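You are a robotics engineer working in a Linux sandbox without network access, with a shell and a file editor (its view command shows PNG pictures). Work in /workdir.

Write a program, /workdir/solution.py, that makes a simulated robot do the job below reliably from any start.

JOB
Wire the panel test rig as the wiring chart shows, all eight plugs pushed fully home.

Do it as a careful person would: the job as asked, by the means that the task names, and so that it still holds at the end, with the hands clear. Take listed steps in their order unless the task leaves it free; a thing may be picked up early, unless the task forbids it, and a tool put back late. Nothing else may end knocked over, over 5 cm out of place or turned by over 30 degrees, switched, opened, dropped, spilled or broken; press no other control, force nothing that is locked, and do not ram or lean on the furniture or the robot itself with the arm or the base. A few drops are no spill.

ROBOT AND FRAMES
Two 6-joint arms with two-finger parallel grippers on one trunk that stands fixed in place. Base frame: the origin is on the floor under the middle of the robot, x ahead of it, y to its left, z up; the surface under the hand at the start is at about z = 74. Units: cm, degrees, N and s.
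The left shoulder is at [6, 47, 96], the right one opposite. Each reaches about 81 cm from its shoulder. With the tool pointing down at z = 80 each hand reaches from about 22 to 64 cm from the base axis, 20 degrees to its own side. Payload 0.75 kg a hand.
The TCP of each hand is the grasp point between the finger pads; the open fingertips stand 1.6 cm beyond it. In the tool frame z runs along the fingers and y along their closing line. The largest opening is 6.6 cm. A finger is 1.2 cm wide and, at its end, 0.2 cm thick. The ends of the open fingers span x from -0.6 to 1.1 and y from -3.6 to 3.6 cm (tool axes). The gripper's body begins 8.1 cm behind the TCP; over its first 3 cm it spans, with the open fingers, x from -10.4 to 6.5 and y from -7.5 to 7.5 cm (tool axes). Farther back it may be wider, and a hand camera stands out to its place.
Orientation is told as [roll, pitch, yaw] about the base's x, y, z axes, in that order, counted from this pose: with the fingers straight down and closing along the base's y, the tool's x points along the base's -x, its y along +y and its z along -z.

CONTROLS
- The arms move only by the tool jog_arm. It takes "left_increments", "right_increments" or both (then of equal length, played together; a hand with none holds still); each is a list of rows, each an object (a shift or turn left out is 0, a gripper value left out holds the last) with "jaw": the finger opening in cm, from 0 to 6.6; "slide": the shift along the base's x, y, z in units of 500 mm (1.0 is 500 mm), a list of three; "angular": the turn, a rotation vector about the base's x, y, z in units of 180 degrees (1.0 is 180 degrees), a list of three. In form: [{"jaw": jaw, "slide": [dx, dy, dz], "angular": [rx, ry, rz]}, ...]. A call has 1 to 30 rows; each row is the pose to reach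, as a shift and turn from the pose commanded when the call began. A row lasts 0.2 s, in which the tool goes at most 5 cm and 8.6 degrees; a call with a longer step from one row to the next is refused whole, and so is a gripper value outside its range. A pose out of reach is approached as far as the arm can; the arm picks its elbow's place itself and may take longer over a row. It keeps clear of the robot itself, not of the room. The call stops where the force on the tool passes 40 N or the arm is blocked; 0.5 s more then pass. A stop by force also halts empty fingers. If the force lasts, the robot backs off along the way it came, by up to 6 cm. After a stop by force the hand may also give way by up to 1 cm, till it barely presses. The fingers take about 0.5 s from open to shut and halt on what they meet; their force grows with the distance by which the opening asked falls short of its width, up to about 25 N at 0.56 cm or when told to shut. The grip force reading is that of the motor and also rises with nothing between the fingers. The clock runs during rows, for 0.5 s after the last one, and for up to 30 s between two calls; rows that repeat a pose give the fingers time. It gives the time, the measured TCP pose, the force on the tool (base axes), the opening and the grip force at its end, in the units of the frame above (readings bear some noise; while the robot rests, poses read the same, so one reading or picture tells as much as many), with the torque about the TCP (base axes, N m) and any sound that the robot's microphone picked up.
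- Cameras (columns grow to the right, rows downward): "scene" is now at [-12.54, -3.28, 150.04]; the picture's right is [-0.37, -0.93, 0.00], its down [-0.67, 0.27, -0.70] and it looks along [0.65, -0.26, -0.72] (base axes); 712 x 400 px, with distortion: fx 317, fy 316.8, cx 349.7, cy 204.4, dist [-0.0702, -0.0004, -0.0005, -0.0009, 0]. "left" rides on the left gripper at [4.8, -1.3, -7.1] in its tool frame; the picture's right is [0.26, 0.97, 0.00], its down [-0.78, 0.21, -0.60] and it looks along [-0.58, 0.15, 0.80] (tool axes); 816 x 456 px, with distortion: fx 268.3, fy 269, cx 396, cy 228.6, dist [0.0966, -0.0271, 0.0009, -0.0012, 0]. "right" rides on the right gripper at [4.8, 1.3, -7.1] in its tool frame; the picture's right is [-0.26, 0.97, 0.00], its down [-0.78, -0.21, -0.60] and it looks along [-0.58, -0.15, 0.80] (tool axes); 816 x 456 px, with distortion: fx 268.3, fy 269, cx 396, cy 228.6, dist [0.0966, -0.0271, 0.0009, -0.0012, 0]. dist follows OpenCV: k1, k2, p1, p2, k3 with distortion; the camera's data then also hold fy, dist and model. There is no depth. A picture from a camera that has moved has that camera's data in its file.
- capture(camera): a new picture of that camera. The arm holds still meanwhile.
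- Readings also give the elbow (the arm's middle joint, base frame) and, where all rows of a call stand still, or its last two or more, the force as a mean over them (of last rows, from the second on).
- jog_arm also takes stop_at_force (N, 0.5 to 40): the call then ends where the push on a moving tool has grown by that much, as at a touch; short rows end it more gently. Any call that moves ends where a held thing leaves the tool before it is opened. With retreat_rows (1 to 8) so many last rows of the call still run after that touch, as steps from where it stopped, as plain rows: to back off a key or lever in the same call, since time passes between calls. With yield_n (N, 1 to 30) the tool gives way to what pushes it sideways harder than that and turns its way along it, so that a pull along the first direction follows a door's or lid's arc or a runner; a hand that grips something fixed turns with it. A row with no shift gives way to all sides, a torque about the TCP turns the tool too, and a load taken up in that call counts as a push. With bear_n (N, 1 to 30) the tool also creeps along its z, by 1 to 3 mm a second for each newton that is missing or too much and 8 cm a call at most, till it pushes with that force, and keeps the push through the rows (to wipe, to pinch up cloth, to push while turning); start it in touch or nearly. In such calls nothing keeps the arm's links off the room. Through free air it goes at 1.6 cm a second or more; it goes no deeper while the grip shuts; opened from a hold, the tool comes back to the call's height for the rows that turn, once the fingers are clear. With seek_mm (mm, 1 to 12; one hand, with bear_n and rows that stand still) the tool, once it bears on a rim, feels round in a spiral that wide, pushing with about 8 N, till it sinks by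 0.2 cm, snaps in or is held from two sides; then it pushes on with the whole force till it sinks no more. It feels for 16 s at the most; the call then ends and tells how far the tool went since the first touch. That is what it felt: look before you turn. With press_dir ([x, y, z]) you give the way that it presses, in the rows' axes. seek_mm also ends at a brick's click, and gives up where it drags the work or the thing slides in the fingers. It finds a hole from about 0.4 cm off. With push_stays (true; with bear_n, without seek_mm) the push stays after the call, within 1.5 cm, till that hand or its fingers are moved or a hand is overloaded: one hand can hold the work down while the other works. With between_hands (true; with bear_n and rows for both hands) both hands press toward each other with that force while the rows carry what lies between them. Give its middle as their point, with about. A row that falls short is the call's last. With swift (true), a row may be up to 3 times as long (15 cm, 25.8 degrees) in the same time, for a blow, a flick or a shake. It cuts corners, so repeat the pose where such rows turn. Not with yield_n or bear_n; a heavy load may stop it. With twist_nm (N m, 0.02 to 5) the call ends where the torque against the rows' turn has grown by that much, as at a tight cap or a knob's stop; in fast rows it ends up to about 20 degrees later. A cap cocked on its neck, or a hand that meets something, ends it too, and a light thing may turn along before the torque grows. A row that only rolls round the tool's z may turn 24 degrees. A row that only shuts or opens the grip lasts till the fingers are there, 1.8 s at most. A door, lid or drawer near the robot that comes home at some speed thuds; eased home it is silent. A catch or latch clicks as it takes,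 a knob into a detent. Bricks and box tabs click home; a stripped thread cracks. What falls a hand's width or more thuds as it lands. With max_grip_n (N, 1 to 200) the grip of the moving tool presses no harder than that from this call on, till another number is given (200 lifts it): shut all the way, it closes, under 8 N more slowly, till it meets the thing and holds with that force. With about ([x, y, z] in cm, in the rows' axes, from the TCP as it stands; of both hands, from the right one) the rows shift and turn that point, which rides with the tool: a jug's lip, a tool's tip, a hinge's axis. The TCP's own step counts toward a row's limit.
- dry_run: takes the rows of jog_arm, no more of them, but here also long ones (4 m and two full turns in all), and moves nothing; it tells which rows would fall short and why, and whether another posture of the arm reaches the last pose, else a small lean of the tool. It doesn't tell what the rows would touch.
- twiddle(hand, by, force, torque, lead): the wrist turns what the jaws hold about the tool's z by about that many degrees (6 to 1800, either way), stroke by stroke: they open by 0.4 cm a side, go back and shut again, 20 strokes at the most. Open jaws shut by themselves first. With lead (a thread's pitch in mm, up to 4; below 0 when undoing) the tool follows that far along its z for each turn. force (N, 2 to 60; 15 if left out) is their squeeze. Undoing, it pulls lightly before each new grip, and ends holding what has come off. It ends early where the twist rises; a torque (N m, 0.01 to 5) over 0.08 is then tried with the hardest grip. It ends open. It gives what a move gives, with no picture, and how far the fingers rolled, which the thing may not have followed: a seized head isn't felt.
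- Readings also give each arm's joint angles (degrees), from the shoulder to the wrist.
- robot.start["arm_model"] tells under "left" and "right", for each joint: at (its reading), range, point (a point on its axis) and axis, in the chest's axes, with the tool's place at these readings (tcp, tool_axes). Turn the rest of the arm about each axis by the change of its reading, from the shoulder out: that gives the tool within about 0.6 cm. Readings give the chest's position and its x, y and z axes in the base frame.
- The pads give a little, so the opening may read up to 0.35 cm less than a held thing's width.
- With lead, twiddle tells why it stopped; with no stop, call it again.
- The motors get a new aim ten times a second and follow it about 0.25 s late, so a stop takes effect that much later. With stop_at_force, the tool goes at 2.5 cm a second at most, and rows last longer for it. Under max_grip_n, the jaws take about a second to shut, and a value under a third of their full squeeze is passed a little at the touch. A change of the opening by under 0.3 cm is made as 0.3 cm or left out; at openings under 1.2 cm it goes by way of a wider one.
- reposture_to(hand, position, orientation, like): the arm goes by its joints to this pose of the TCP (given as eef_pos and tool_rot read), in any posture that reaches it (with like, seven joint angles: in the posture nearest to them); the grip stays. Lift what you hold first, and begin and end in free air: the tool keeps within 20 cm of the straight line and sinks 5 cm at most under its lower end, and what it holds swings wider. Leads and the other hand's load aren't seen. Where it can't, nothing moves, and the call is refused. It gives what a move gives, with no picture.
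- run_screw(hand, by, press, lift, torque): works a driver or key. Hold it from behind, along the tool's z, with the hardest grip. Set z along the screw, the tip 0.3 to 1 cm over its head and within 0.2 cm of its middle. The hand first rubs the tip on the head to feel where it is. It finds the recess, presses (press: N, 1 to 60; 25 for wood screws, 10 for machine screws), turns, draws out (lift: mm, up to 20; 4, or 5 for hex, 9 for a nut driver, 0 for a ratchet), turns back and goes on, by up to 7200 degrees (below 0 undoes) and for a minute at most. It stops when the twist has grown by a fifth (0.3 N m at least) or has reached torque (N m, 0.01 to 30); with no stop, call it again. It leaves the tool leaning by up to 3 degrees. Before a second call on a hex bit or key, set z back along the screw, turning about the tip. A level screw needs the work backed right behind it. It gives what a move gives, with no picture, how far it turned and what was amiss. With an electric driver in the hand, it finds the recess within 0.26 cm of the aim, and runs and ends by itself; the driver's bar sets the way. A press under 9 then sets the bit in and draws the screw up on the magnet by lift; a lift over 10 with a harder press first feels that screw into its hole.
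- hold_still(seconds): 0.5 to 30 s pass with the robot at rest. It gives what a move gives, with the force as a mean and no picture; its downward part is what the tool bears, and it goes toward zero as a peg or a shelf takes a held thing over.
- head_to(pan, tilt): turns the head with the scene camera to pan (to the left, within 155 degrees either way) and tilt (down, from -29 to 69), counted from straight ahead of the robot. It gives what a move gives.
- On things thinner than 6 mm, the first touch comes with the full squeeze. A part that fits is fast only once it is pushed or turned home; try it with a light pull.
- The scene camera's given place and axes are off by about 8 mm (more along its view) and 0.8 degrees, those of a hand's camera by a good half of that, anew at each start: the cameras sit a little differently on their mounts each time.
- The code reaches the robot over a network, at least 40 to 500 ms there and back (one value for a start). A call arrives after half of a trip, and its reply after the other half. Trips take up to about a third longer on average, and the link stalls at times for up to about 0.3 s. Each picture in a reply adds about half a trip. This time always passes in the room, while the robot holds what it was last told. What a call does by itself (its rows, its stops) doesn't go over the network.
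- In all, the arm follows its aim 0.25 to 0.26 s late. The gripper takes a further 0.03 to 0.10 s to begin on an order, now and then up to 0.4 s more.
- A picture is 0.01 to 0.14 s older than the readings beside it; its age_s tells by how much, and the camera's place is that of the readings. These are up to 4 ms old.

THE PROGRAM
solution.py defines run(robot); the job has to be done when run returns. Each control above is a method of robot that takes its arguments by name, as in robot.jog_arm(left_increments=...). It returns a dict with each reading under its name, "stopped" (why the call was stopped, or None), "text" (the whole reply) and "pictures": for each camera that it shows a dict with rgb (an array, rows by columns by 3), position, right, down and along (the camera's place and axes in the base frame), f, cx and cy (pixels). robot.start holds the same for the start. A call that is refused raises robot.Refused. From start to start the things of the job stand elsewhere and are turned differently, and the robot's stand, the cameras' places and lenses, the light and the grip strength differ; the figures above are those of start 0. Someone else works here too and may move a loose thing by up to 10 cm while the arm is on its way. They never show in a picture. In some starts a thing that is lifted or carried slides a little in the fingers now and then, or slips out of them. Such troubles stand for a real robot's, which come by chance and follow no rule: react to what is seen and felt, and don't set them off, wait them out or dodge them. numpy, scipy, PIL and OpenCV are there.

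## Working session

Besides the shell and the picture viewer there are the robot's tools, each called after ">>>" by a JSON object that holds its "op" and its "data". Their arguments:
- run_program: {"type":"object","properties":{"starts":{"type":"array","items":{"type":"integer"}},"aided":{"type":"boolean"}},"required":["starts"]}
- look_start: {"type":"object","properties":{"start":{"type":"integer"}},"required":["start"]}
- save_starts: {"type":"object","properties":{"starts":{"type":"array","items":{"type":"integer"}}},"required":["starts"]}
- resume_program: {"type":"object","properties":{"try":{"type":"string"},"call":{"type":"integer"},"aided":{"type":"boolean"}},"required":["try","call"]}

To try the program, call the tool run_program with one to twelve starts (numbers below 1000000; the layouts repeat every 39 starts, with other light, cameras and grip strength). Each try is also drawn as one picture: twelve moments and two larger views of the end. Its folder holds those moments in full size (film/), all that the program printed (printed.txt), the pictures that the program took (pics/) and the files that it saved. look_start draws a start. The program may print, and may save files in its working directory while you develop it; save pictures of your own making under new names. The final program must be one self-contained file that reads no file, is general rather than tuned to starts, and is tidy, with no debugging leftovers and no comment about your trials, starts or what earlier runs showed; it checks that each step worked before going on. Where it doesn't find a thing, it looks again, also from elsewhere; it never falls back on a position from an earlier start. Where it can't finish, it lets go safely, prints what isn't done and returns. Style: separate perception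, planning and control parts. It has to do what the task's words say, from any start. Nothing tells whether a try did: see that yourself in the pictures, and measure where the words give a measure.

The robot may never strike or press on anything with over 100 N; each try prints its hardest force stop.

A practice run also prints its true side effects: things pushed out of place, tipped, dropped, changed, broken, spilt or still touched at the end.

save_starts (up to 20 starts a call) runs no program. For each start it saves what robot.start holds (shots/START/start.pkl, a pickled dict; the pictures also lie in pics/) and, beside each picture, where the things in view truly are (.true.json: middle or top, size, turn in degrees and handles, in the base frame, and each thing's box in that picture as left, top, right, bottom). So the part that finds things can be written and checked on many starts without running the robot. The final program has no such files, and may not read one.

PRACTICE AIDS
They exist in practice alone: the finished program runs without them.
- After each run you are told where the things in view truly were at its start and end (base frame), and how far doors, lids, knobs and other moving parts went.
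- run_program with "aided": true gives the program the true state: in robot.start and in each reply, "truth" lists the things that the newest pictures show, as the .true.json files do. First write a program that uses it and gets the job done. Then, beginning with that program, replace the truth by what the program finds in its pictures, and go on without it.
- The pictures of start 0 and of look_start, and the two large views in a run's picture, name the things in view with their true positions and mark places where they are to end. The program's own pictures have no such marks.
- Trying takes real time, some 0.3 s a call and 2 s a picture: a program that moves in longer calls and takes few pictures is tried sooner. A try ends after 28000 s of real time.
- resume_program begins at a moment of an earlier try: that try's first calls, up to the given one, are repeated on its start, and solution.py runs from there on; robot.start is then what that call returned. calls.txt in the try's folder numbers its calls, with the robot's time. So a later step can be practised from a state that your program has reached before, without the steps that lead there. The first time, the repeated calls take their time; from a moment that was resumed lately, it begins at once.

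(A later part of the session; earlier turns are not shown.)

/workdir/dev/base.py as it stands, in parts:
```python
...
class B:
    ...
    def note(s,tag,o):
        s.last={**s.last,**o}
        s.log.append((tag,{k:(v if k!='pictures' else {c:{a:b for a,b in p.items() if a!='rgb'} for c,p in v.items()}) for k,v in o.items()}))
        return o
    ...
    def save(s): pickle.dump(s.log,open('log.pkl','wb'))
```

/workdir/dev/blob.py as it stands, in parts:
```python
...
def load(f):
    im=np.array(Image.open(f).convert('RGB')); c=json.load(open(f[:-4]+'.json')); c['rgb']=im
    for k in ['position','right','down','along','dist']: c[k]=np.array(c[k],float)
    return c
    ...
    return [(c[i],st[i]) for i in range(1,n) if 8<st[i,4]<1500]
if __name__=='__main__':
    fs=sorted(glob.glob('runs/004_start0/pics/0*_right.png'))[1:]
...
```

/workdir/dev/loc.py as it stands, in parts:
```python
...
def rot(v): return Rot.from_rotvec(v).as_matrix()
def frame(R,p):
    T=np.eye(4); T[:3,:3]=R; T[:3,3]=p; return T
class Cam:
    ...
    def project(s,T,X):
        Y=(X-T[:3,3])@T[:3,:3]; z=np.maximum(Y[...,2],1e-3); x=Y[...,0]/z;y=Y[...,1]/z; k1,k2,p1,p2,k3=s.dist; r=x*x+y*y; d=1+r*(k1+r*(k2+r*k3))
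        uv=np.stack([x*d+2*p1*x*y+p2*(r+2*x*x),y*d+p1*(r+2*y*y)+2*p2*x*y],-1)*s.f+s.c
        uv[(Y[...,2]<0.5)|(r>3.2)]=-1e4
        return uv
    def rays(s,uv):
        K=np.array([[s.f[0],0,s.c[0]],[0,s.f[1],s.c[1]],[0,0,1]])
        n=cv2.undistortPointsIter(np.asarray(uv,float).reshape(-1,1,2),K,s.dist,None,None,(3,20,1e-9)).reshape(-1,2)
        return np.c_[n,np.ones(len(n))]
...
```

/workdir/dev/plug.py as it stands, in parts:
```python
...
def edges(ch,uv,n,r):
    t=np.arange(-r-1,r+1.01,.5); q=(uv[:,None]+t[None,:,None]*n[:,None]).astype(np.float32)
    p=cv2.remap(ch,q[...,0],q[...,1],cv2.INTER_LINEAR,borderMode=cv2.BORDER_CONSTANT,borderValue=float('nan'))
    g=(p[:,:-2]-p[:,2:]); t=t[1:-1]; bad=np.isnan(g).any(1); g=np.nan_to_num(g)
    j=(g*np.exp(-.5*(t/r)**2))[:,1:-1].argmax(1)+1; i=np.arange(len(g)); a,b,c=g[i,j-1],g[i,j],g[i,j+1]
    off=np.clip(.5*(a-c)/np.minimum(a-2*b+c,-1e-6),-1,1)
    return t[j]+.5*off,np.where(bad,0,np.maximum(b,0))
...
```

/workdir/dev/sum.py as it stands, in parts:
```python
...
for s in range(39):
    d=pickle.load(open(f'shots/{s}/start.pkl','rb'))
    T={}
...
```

View /workdir/view/a.png

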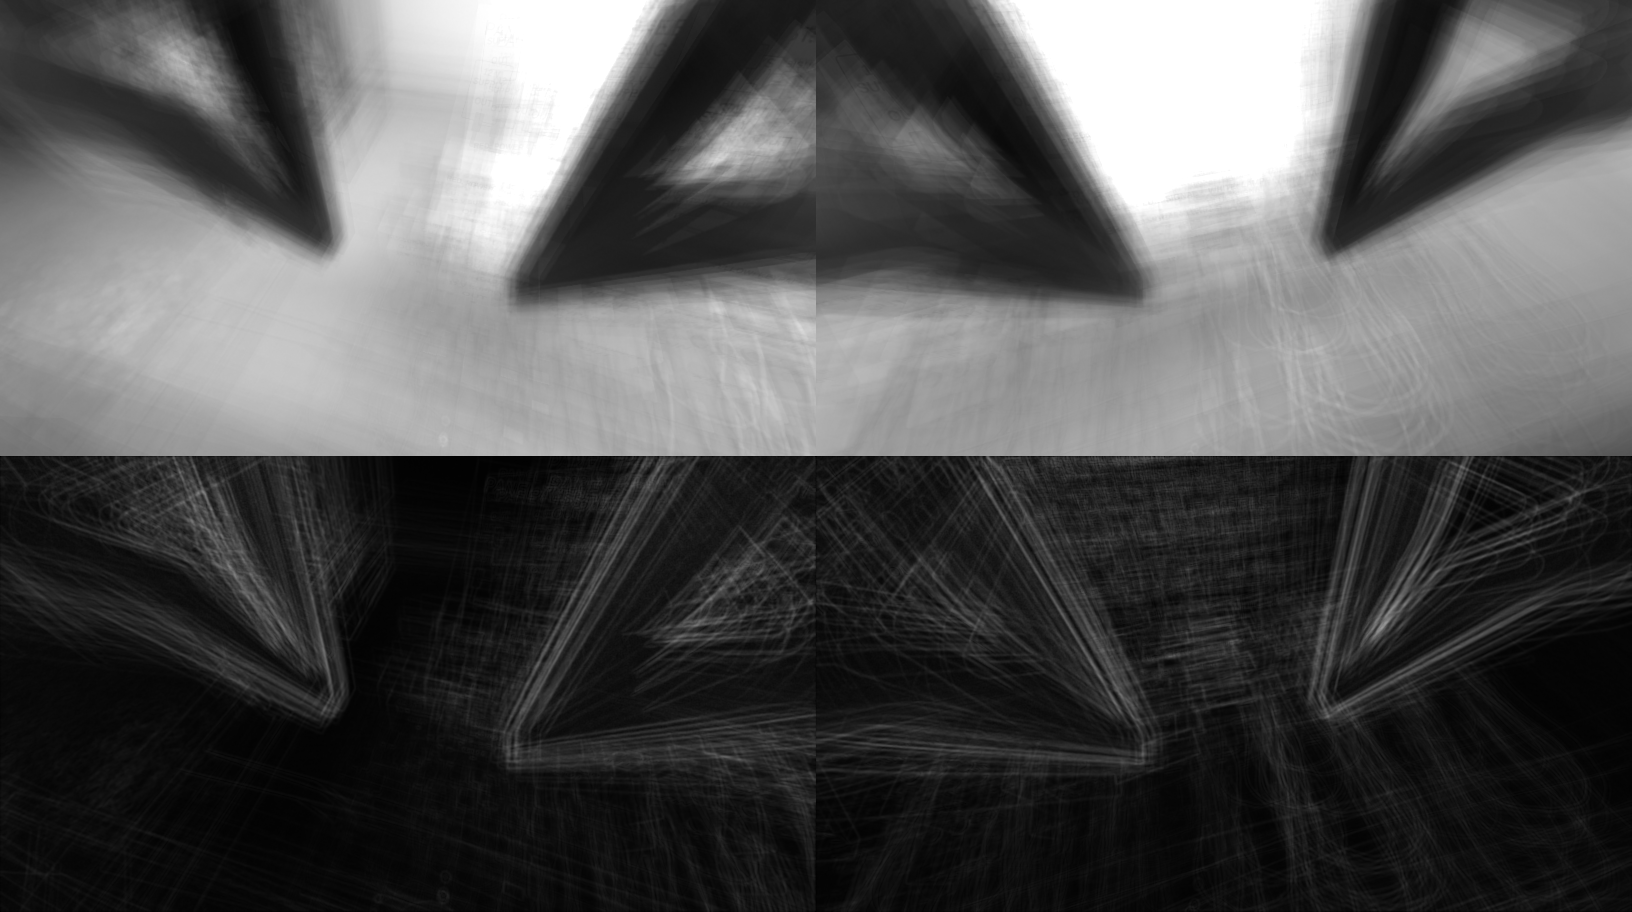

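```bash
cd /workdir; cat > dev/fing.py <<'E'
import sys,glob,pickle,time; sys.path.insert(0,'dev')
from plug import *
from blob import load
from PIL import Image
from scipy.optimize import least_squares
def mount(h):
    s=1 if h=='left' else -1
    al=np.array([-.577,.153*s,.802]); r=np.array([.256*s,.967,0]); al/=np.linalg.norm(al); r-=al*(r@al); r/=np.linalg.norm(r)
    return frame(np.stack([r,np.cross(al,r),al],1),[4.8,-1.3*s,-7.1])
def sd(P,pts):
    hl=cv2.convexHull(P.astype(np.float32),returnPoints=False).ravel(); a=P[hl]; d=np.roll(a,-1,0)-a; n=np.c_[d[:,1],-d[:,0]]; n/=np.linalg.norm(n,axis=1,keepdims=True)+1e-9
    return (pts@n.T-(a*n).sum(1)).max(1)
def nproj(M,X):
    Y=(X-M[:3,3])@M[:3,:3]; return Y[:,:2]/np.maximum(Y[:,2:],.15)*268.6
if __name__=='__main__':
    fs=sorted(glob.glob('runs/008_start0/pics/*t.png'))[2:]
    gaps=np.repeat([6.6,5.52,4.48,3.52,2.6,1.8,1.2,0],2); V=[]
    for f,g in zip(fs,gaps):
        if g==0: continue
        cam=Cam(load(f)); h='left' if 'left' in f else 'right'
        G=cv2.GaussianBlur(cam.rgb.astype(np.float32).mean(2),(0,0),.8); m=cv2.morphologyEx((G<95).astype(np.uint8),cv2.MORPH_OPEN,np.ones((3,3),np.uint8))
        cs=[c[:,0] for c in cv2.findContours(m,cv2.RETR_EXTERNAL,cv2.CHAIN_APPROX_NONE)[0] if cv2.contourArea(c)>8000]
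        p=np.concatenate(cs).astype(float); p=p[(p[:,0]>3)&(p[:,0]<812)&(p[:,1]<452)&(p[:,1]>140)]
        if h=='left': p=p[p[:,0]<530]
        if g>5:
            ln=(p[:,0]>650)&(p[:,1]>260) if h=='right' else (p[:,0]<165)&(p[:,1]>260); p=p[~ln]
            if h=='right': p=p[~((p[:,0]<270)&(p[:,1]>440))]
        tipw=np.where(p[:,1]<250,2,6); p=p[np.arange(len(p))%tipw==0]
        gx,gy=[cv2.Sobel(G,-1,*a)[p[:,1].astype(int),p[:,0].astype(int)] for a in ((1,0),(0,1))]; n=np.c_[gx,gy]; n/=np.linalg.norm(n,axis=1,keepdims=True)+1e-9
        e,_=edges(-G,p,n,3); p=p+n*e[:,None]
        V.append((cam,h,g,cam.rays(p)[:,:2]*268.6,p))
    A=np.array([[-.6,0,1.6],[.6,0,1.6],[.6,.2,1.6],[-1.7,0,-6],[1.6,0,-5],[1.5,2.4,-4]])
    def cyl(b):
        a=np.linspace(0,2*np.pi,16,endpoint=False)
        return np.r_[np.c_[b[0]+b[2]*np.cos(a),0*a+b[3],b[1]+b[2]*np.sin(a)],np.c_[b[0]+b[2]*np.cos(a),0*a+b[4],b[1]+b[2]*np.sin(a)]]
    Bc=np.array([.6,-5.6,1.6,.5,3.2]); Cc=np.array([[2,.3,-6],[2,3,-6],[0,.3,-6],[0,3,-6],[2,.3,-7],[2,3,-7]])
    q0=np.r_[A.ravel(),Bc,np.zeros(12)]
    def model(q):
        b=q[18:23]; return [q[:18].reshape(-1,3),cyl(b)]
    def MM(q,h):
        d=q[-12:-6] if h=='left' else q[-6:]; M=mount(h); return frame(rot(d[:3])@M[:3,:3],M[:3,3]+d[3:])
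    def f(q):
        r=[]
        for cam,h,g,pts,_ in V:
            M=MM(q,h); r.append(np.min([sd(nproj(M,(P+[0,g/2,0])*[1,s,1]),pts) for P in model(q) for s in (1,-1)],0))
        return np.r_[np.concatenate(r),(q-q0)*np.r_[[1]*23,([300]*3+[10]*3)*2],(q[2]-1.6)*100,q[1]*300,q[4]*300,(q[0]+.6)*100,(q[11]+6)*30]
    q=q0
    for fs_ in (10,3,1,.5):
        s=least_squares(f,q,loss='cauchy',f_scale=fs_,max_nfev=40); q=s.x; print(np.median(np.abs(s.fun)))
    np.set_printoptions(suppress=True); print(np.round(q[:18].reshape(-1,3),3),np.round(q[18:23],3),np.round(q[-12:],4))
    ims=[]
    for cam,h,g,pts,p in [V[i] for i in (0,1,6,7,8,9,12,13)]:
        uv=np.stack(np.meshgrid(np.arange(816.),np.arange(456.)),-1).reshape(-1,2); n=cam.rays(uv)[:,:2]*268.6
        D=np.min([sd(nproj(MM(q,h),(P+[0,g/2,0])*[1,s,1]),n) for P in model(q) for s in (1,-1)],0).reshape(456,816)
        im=cam.rgb.copy(); im[np.abs(D)<.7]=(255,0,0); ims.append(im[::-1,::-1])
    Image.fromarray(np.vstack([np.hstack(ims[i:i+2]) for i in range(0,8,2)])).save('view/a.png')
E
time python3 dev/fing.py
```

```text
0.45949997766303063
0.3024420046914855
0.28720826825879975
0.28257022763237494
[[-0.6   -0.004  1.6  ]
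 [ 0.376  0.001  1.625]
 [ 0.354  0.166  1.702]
 [-2.976  0.67  -5.   ]
 [ 2.231  0.574 -4.458]
 [ 1.46   2.527 -3.646]] [ 1.262 -4.903  1.032  2.085  2.69 ] [-0.0044 -0.0002 -0.0004 -0.573  -0.0934  0.2088 -0.0033 -0.0006 -0.0033
 -0.4117 -0.1658  0.2039]
real	0m21.002s
user	0m30.734s
sys	0m0.403s
```

View /workdir/view/a.png

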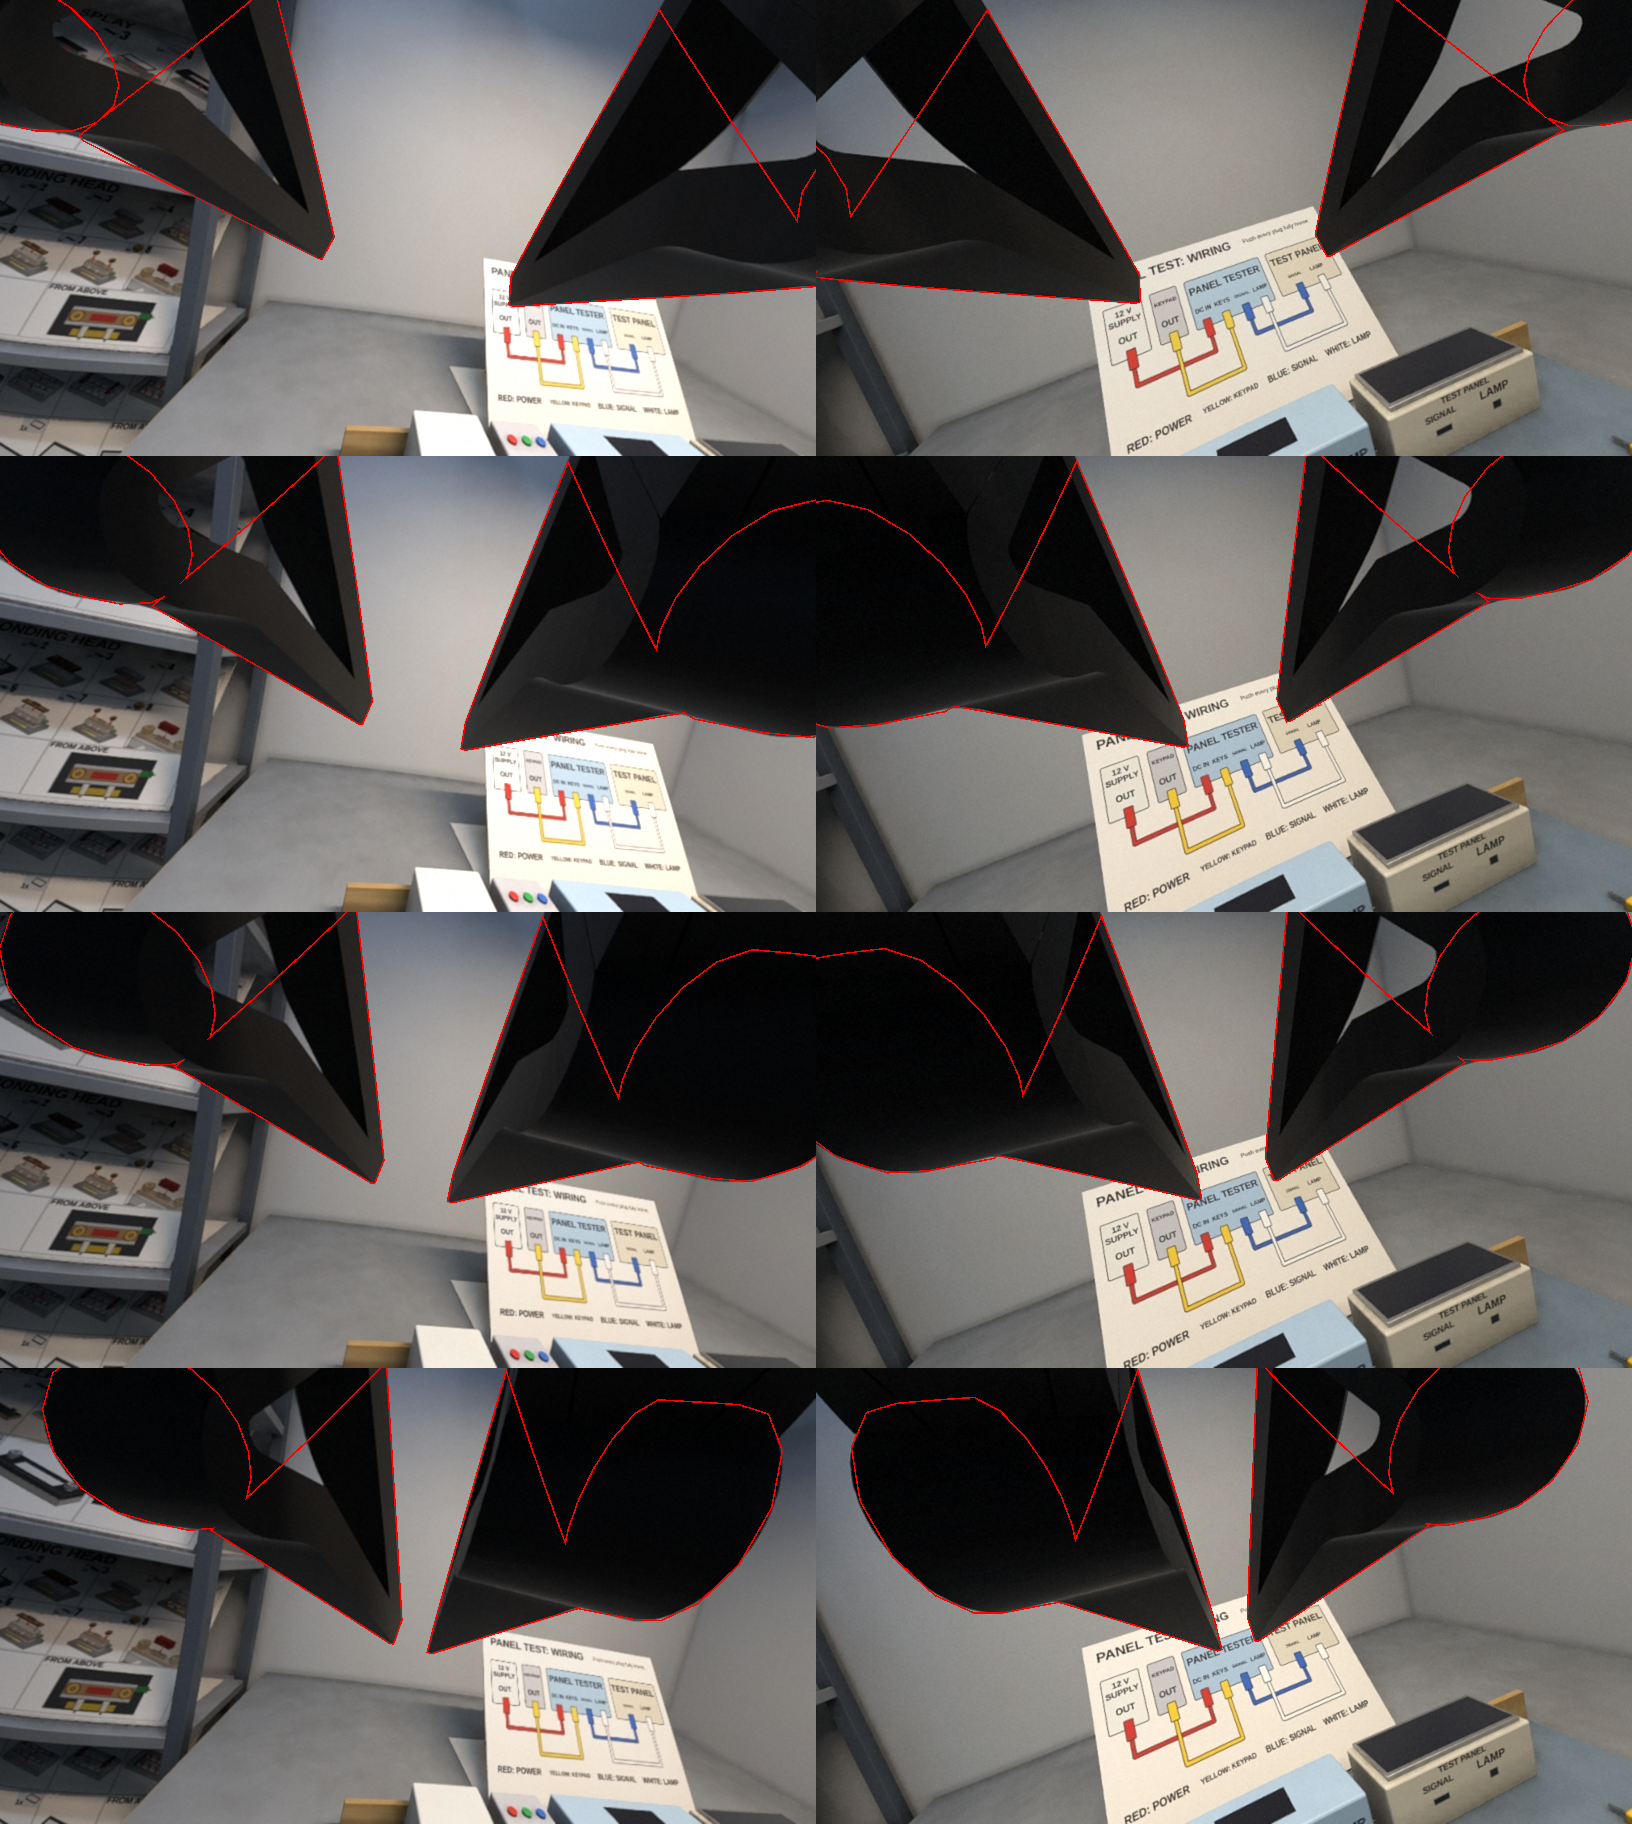

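```bash
cd /workdir; cat > dev/mountcal.py <<'E'
from fing import *
WEDGE=np.array([[-.6,0,1.6],[.376,0,1.625],[.354,.166,1.702],[-2.976,.67,-5.],[2.231,.574,-4.458],[1.46,2.527,-3.646]])
def finger_edges(gap,upto=1.,W=WEDGE):
    X=[];Tn=[];C=[]
    for s in (1,-1):
        P=(W+[0,gap/2,0])*[1,s,1]
        for a,b,lo,hi,n in [(0,3,.02,.85*upto,40),(0,1,.15,.85,10),(2,5,.03,.7*upto,40)]:
            t=np.linspace(lo,hi,n)[:,None]; X.append(P[a]+t*(P[b]-P[a])); Tn.append(np.tile(P[b]-P[a],(n,1))); C.append(np.tile(P[[0,1,3,5]].mean(0),(n,1)))
    return map(np.concatenate,(X,Tn,C))
def calibrate(shots,M0,W=WEDGE):
    M=M0.copy(); chs=[-np.log(cv2.GaussianBlur(c.rgb.astype(np.float32).mean(2),(0,0),.9)+25) for c,g in shots]
    for r,upto in [(24,.45),(16,.6),(10,.8),(6,1),(4,1),(3,1),(2,1)]:
        A=[];B=[];G=[]
        for (cam,gap),ch in zip(shots,chs):
            X,Tn,C=finger_edges(gap,upto,W); uv=cam.project(M,X); d=cam.project(M,X+.01*Tn)-uv; n=np.c_[d[:,1],-d[:,0]]/np.linalg.norm(d,axis=1)[:,None]
            n*=np.sign((n*(uv-cam.project(M,X+.05*(C-X)))).sum(1))[:,None]
            e,g=edges(ch,uv,n,r)
            A.append(np.stack([((cam.project(frame(rot(q[:3])@M[:3,:3],M[:3,3]+q[3:]),X)-uv)*n).sum(1)/1e-4 for q in np.eye(6)*1e-4],1));B.append(e);G.append(g)
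        A,B,G=map(np.concatenate,(A,B,G)); q=np.zeros(6); P=np.diag(1/np.array([.008]*3+[.4]*3)**2)
        e0=np.r_[Rot.from_matrix(M0[:3,:3]@M[:3,:3].T).as_rotvec(),M0[:3,3]-M[:3,3]]
        for k in np.geomspace(r,max(r/5,.5),6):
            w=np.clip(G/.2,0,1)**2/(1+((B-A@q)/k)**2)**2/max(k,1)**2/5
            q=np.linalg.solve(A.T@(A*w[:,None])+P,A.T@(w*B)+P@e0)
        M=frame(rot(q[:3])@M[:3,:3],M[:3,3]+q[3:])
    return M,np.mean((np.abs(B-A@q)<1)&(G>.05))
if __name__=='__main__':
    np.set_printoptions(suppress=True,precision=2,linewidth=200); R={}
    off=np.array([.4,0,-.15])
    for s in range(39):
        d=pickle.load(open(f'shots/{s}/start.pkl','rb')); o=[]
        for h in ['left','right']:
            M0=mount(h); M,q=calibrate([(Cam(d['pictures'][h]),6.6)],M0,WEDGE+off); v=np.r_[Rot.from_matrix(M[:3,:3]@M0[:3,:3].T).as_rotvec(degrees=True),M[:3,3]-M0[:3,3]]
            o+=[v,round(q,2)]
            if q>.8: R.setdefault(h,[]).append(v)
        print(s,*o)
    for h in R: print(h,np.mean(R[h],0),np.std(R[h],0))
E
python3 dev/mountcal.py
```

```text
0 [-0.1   0.05  0.08 -0.19 -0.06  0.12] 0.99 [-0.08  0.06 -0.05 -0.04 -0.13  0.11] 1.0
1 [-0.18 -0.18 -0.01 -0.27 -0.09  0.16] 0.95 [-0.01 -0.07 -0.02 -0.69  0.1   0.65] 1.0
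2 [-0.22 -0.11  0.06 -0.54  0.26  0.04] 0.95 [ 0.08 -0.29  0.05 -0.1  -0.03  0.  ] 1.0
3 [-0.29 -0.16  0.1   0.18 -0.04 -0.59] 0.98 [-0.04 -0.17  0.13  0.   -0.11 -0.37] 0.98
4 [-0.12 -0.14  0.18 -0.21  0.08 -0.46] 0.98 [ 0.08 -0.15  0.05 -0.37 -0.54  0.09] 0.98
5 [-0.53 -0.21  0.54  0.04  0.15 -0.28] 0.93 [ 0.1  -0.03 -0.01  0.1   0.33 -0.13] 0.99
6 [-0.25  0.19  0.18  0.09 -0.03  0.5 ] 0.97 [ 0.2  -0.24  0.15  0.1  -0.09 -0.48] 0.99
7 [-0.24 -0.03 -0.21  0.04  0.35  0.68] 1.0 [ 0.05 -0.25  0.24  0.23 -0.08 -0.6 ] 0.93
8 [ 0.18 -0.15 -0.37  0.26 -0.34  0.29] 0.98 [ 0.25 -0.15 -0.06  0.92 -0.28 -0.57] 0.89
9 [ 0.01  0.04 -0.34  0.57 -0.09 -0.15] 0.96 [-0.13 -0.18  0.06  0.32  0.11 -0.34] 0.83
10 [ 0.02 -0.2  -0.12 -0.36 -0.03 -0.17] 0.99 [-0.02 -0.26  0.25 -0.19  0.02  0.3 ] 0.81
11 [ 0.09 -0.28 -0.46  0.03  0.76  0.42] 0.99 [ 0.27 -0.15  0.14 -0.28 -0.33 -0.47] 0.88
12 [-0.27 -0.18 -0.01 -0.08  0.3  -0.46] 0.98 [ 0.08 -0.15  0.13  0.44  0.49 -0.5 ] 0.96
13 [-0.26  0.16 -0.04  0.32 -0.15 -0.56] 0.98 [-0.54 -0.14  0.7   0.04  0.25  0.13] 0.99
14 [-0.07 -0.05 -0.06 -0.8   0.25 -0.04] 0.68 [ 0.01 -0.1  -0.34 -0.04  0.03 -0.28] 1.0
15 [-0.18 -0.16 -0.04 -0.27  0.1   0.05] 0.96 [-0.19  0.07  0.41 -0.46 -0.12  0.06] 0.99
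16 [-0.15 -0.16  0.24 -0.29 -0.14 -0.05] 0.97 [-0.13 -0.17  0.3  -0.33  0.19 -0.3 ] 1.0
17 [-0.13 -0.12  0.08  0.28 -0.17 -0.35] 1.0 [ 0.24 -0.04 -0.83  0.12 -0.18 -0.38] 0.8
18 [ 0.09 -0.36 -0.36  0.08  0.49  0.28] 0.98 [-0.19 -0.09  0.1   0.2   0.39  0.  ] 1.0
19 [-0.02 -0.13 -0.12  0.12  0.17  0.06] 0.99 [ 0.17 -0.06 -0.17 -0.15 -0.3   0.58] 1.0
20 [ 0.22 -0.19  0.12  0.25 -0.3  -0.01] 0.99 [ 0.02 -0.1   0.06  0.7   0.28 -0.39] 0.97
21 [ 0.01 -0.16 -0.13  0.5   0.2  -0.04] 0.94 [ 0.3  -0.07  0.05  0.17  0.52 -0.25] 0.99
22 [-0.09 -0.3  -0.03  0.13 -0.01 -0.46] 0.99 [-0.17 -0.24  0.12 -0.01  0.21 -0.26] 0.81
23 [ 0.19  0.26 -0.2   0.01 -0.19  0.41] 0.98 [-0.33 -0.15  0.09 -0.47  0.24  0.62] 1.0
24 [ 0.02 -0.46  0.03 -0.2  -0.06 -0.14] 0.99 [-0.05 -0.07  0.41 -0.55 -0.09  0.28] 0.82
25 [ 0.06 -0.25  0.24 -0.05 -0.28  0.46] 1.0 [ 0.02 -0.12  0.17  0.29 -0.05 -0.42] 0.84
26 [-0.24 -0.19  0.01 -0.02 -0.26 -0.18] 0.98 [-0.03 -0.08 -0.47  0.14  0.22 -0.18] 0.99
27 [-0.   -0.31  0.11 -0.17 -0.57 -0.14] 1.0 [-0.12 -0.12 -0.03  0.13 -0.02  0.12] 0.87
28 [-0.14 -0.02  0.25 -0.32 -0.38  1.02] 0.98 [ 0.22 -0.39 -0.01 -0.13  0.15 -0.39] 1.0
29 [ 0.04 -0.21 -0.22  0.2  -0.43 -0.49] 0.97 [-0.04 -0.38  0.15  0.36 -0.11 -0.32] 0.99
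30 [-0.21 -0.22 -0.19  0.14  0.23 -0.43] 0.99 [ 0.1  -0.18 -0.15 -0.11 -0.26  0.  ] 0.99
31 [ 0.09 -0.45 -0.11 -0.28 -0.33 -0.12] 0.96 [-0.2  -0.14  0.03 -0.17  0.2   0.03] 0.29
32 [-0.16 -0.1   0.22  0.18  0.2  -0.34] 0.99 [-0.02 -0.26 -0.01  0.28  0.46 -0.54] 0.99
33 [ 0.01 -0.32 -0.2   0.43  0.09 -0.62] 1.0 [ 0.06  0.26  0.14 -0.22 -0.57  0.3 ] 1.0
34 [ 0.19 -0.15 -0.12  0.65 -0.42 -0.83] 0.99 [-0.05 -0.23  0.19  0.13  0.41 -0.94] 0.98
35 [ 0.27 -0.36 -0.07 -0.65  0.22  0.16] 0.99 [-0.19 -0.1   0.39 -0.31  0.62 -0.44] 1.0
36 [-0.16 -0.25 -0.11 -0.08  0.29  0.09] 0.99 [ 0.05 -0.29 -0.5  -0.13  0.29 -0.93] 0.99
37 [-0.15 -0.31 -0.15 -0.32 -0.12  0.03] 0.98 [-0.01 -0.43  0.21  0.22 -0.03 -0.35] 0.98
38 [-0.08 -0.21  0.08  0.18  0.19 -0.09] 1.0 [-0.33  0.13  0.28 -0.16 -0.06  0.24] 0.99
left [-0.07 -0.17 -0.03  0.01 -0.01 -0.06] [0.17 0.16 0.2  0.29 0.28 0.39]
right [-0.02 -0.14  0.08  0.    0.06 -0.16] [0.17 0.14 0.23 0.33 0.28 0.38]
```

```bash
cd /workdir; ls; ls dev runs; wc -l dev/*.py; cat dev/base.py; cat dev/loc.py
```

```text
dev
pics
runs
shots
solution.py
start0
view
dev:
base.py
blob.py
e1.py
e2.py
e3.py
e4.py
fing.py
loc.py
m0.pkl
m1.pkl
mktpl.py
mont.py
mosaic.py
mosaic2.py
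mountcal.py
plug.py
poses.pkl
sfm.py
sum.py
t1.py
t2.py
t3.py
tpl.py

runs:
002_start1
004_start0
005_start0
006_start0
007_start37
008_start0
   28 dev/base.py
   23 dev/blob.py
   15 dev/e1.py
   26 dev/e2.py
   15 dev/e3.py
    8 dev/e4.py
   56 dev/fing.py
   81 dev/loc.py
   13 dev/mktpl.py
   20 dev/mont.py
   92 dev/mosaic.py
   63 dev/mosaic2.py
   36 dev/mountcal.py
   50 dev/plug.py
   25 dev/sfm.py
   20 dev/sum.py
   18 dev/t1.py
   17 dev/t2.py
   36 dev/t3.py
    1 dev/tpl.py
  643 total
import numpy as np, pickle, time
from scipy.spatial.transform import Rotation as Rot
DOWN=np.diag([-1.,1.,-1.])
def rpy(r): return Rot.from_euler('xyz',r,degrees=True).as_matrix()@DOWN
class B:
    def __init__(s,robot):
        s.r=robot; s.last=robot.start; s.log=[]
    def note(s,tag,o):
        s.last={**s.last,**o}
        s.log.append((tag,{k:(v if k!='pictures' else {c:{a:b for a,b in p.items() if a!='rgb'} for c,p in v.items()}) for k,v in o.items()}))
        return o
    def pose(s,h): return np.array(s.last[h+'_eef_pos']),rpy(s.last[h+'_tool_rot'])
    def rel(s,h,d,rv=(0,0,0),jaw=None,step=3.,hold=1,**kw):
        d=np.array(d,float); rv=np.array(rv,float)
        n=int(max(1,np.ceil(np.linalg.norm(d)/step),np.ceil(np.linalg.norm(rv)/7.)))
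        rows=[]
        for i in list(range(1,n+1))+[n]*hold:
            r={'slide':list(d*i/n/50),'angular':list(rv*i/n/180)}
            if jaw is not None: r['jaw']=jaw
            rows.append(r)
        return s.note('jog',s.r.jog_arm(**{h+'_increments':rows[:30]},**kw))
    def goto(s,h,p,R,it=1,**kw):
        for _ in range(it):
            p0,R0=s.pose(h)
            o=s.rel(h,np.array(p)-p0,Rot.from_matrix(R@R0.T).as_rotvec(degrees=True),**kw)
        return o
    def cap(s,c): return s.note('cap',s.r.capture(camera=c))
    def save(s): pickle.dump(s.log,open('log.pkl','wb'))
import numpy as np, cv2, base64
from scipy.spatial.transform import Rotation as Rot
from tpl import TPL
SC=1.0
def rot(v): return Rot.from_rotvec(v).as_matrix()
def frame(R,p):
    T=np.eye(4); T[:3,:3]=R; T[:3,3]=p; return T
class Cam:
    def __init__(s,c):
        s.rgb=c['rgb']; s.f=np.array([c['f'],c.get('fy',c['f'])]); s.c=np.array([c['cx'],c['cy']]); s.dist=np.array(c.get('dist',[0]*5),float)
        u,_,v=np.linalg.svd(np.stack([c['right'],c['down'],c['along']],1)); s.read=frame(u@v,c['position'])
        s._d=None
    def project(s,T,X):
        Y=(X-T[:3,3])@T[:3,:3]; z=np.maximum(Y[...,2],1e-3); x=Y[...,0]/z;y=Y[...,1]/z; k1,k2,p1,p2,k3=s.dist; r=x*x+y*y; d=1+r*(k1+r*(k2+r*k3))
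        uv=np.stack([x*d+2*p1*x*y+p2*(r+2*x*x),y*d+p1*(r+2*y*y)+2*p2*x*y],-1)*s.f+s.c
        uv[(Y[...,2]<0.5)|(r>3.2)]=-1e4
        return uv
    def rays(s,uv):
        K=np.array([[s.f[0],0,s.c[0]],[0,s.f[1],s.c[1]],[0,0,1]])
        n=cv2.undistortPointsIter(np.asarray(uv,float).reshape(-1,1,2),K,s.dist,None,None,(3,20,1e-9)).reshape(-1,2)
        return np.c_[n,np.ones(len(n))]
    def dark(s):
        if s._d is None:
            g=s.rgb.astype(np.float32).mean(2); gs=cv2.GaussianBlur(g,(0,0),1.0)
            bg=cv2.morphologyEx(gs,cv2.MORPH_CLOSE,cv2.getStructuringElement(cv2.MORPH_ELLIPSE,(35,35)))
            d=np.clip(1-g/np.maximum(bg,1),0,1)
            f=cv2.morphologyEx((gs<42).astype(np.uint8),cv2.MORPH_OPEN,np.ones((5,5),np.uint8))
            n,l,st,_=cv2.connectedComponentsWithStats(f)
            big=np.isin(l,[i for i in range(1,n) if st[i,4]>4000]).astype(np.uint8)
            m=1-cv2.dilate(big,np.ones((9,9),np.uint8)); m[:3]=m[-3:]=0; m[:,:3]=m[:,-3:]=0
            s._d=d.astype(np.float32),m.astype(np.float32)
        return s._d
INK=cv2.imdecode(np.frombuffer(base64.b64decode(TPL),np.uint8),0).astype(np.float32)/255
class Level:
    def __init__(s,k):
        s.res=0.02*k*SC; s.T=cv2.resize(INK,None,fx=1/k,fy=1/k,interpolation=cv2.INTER_AREA)
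        y=(32-((np.arange(s.T.shape[1])+.5)*k-1)*.02)*SC; z=3+(5-((np.arange(s.T.shape[0])+.5)*k-1)*.02)*SC
        Y,Z=np.meshgrid(y,z); s.X=np.stack([0*Y,Y,Z],-1)
        s.near=cv2.dilate((s.T>0.1).astype(np.uint8),cv2.getStructuringElement(cv2.MORPH_ELLIPSE,(int(.6/s.res)|1,)*2))>0
LV={k:Level(k) for k in (2,4,8)}
def rectify(cam,T,X):
    d,m=cam.dark(); uv=cam.project(T,X).astype(np.float32)
    return cv2.remap(d,uv[...,0],uv[...,1],cv2.INTER_LINEAR),cv2.remap(m,uv[...,0],uv[...,1],cv2.INTER_NEAREST),uv
def refine(cam,T,T0,sig,steps=((8,.2,4),(4,.1,4),(2,.04,4))):
    for k,blur,n in steps:
        L=LV[k]
        for _ in range(n):
            D,M,uv=rectify(cam,T,L.X)
            M=M*L.near
            if M.sum()*L.res**2<0.5: return T,0,None
            b=lambda a,s=blur: cv2.GaussianBlur(a,(0,0),s/L.res)
            Tp=b(L.T,0.04*SC)
            gy=-np.gradient(Tp,axis=1)/L.res; gz=-np.gradient(Tp,axis=0)/L.res
            sel=M>0
            gain=(b(D*M)*b(Tp*M))[sel].sum()/max((b(Tp*M)**2)[sel].sum(),1e-6)
            r=b((D/max(gain,.3)-Tp)*M)[sel]; gy=b(gy*M)[sel]; gz=b(gz*M)[sel]
            X=L.X[sel]; v=X-T[:3,3]
            g=np.stack([-(gy*v[:,1]+gz*v[:,2])/v[:,0],gy,gz],1)
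            J=np.c_[np.cross(v,g),g]
            den=(cam.f[0]**2*np.abs(v[:,0])/np.maximum(v@T[:3,2],1)**3)
            loc=np.zeros(M.shape,np.float32); loc[sel]=r*r; loc=(b(loc,.25)/np.maximum(b(M,.25),1e-3))[sel]
            s2=max(np.median(loc),1e-4)
            w=np.minimum(den,1/blur**2)*L.res**2/(s2*30)/(1+(loc/(4*s2))**2)
            H=J.T@(J*w[:,None]); P=np.diag(1/np.array(sig)**2)
            e=np.r_[Rot.from_matrix(T0[:3,:3]@T[:3,:3].T).as_rotvec(),T0[:3,3]-T[:3,3]]
            q=np.linalg.solve(H+P,J.T@(w*r)+P@e)
            T=frame(rot(q[:3])@T[:3,:3],T[:3,3]+q[3:])
    a=b(D*M)[sel];c=b(Tp*M)[sel]
    return T,(np.corrcoef(a,c)[0,1],(L.T*M).sum()*L.res**2),np.linalg.inv(H+P)
def coarse(cam,T,rng=2.5,rolls=(0,),dxs=(0,),yaws=(0,)):
    L=LV[8]; n=int(rng/L.res); out=[]
    hp=lambda a: cv2.GaussianBlur(a,(0,0),.6)-cv2.GaussianBlur(a,(0,0),4)
    Th=np.pad(hp(L.T),n)
    for rx in rolls:
      for rz in yaws:
        for dx in dxs:
            U=frame(rot(np.radians([rx,0,rz]))@T[:3,:3],T[:3,3]+[dx,0,0])
            D,M,_=rectify(cam,U,L.X); D=hp(D*M)*M
            s=cv2.matchTemplate(Th,D,cv2.TM_CCORR); a,b=np.unravel_index(s.argmax(),s.shape)
            U[:3,3]-=[0,(b-n)*L.res,(a-n)*L.res]; out.append((s[a,b]/np.sqrt((D*D).sum()+1e-6),U))
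    return sorted(out,key=lambda o:-o[0])
```

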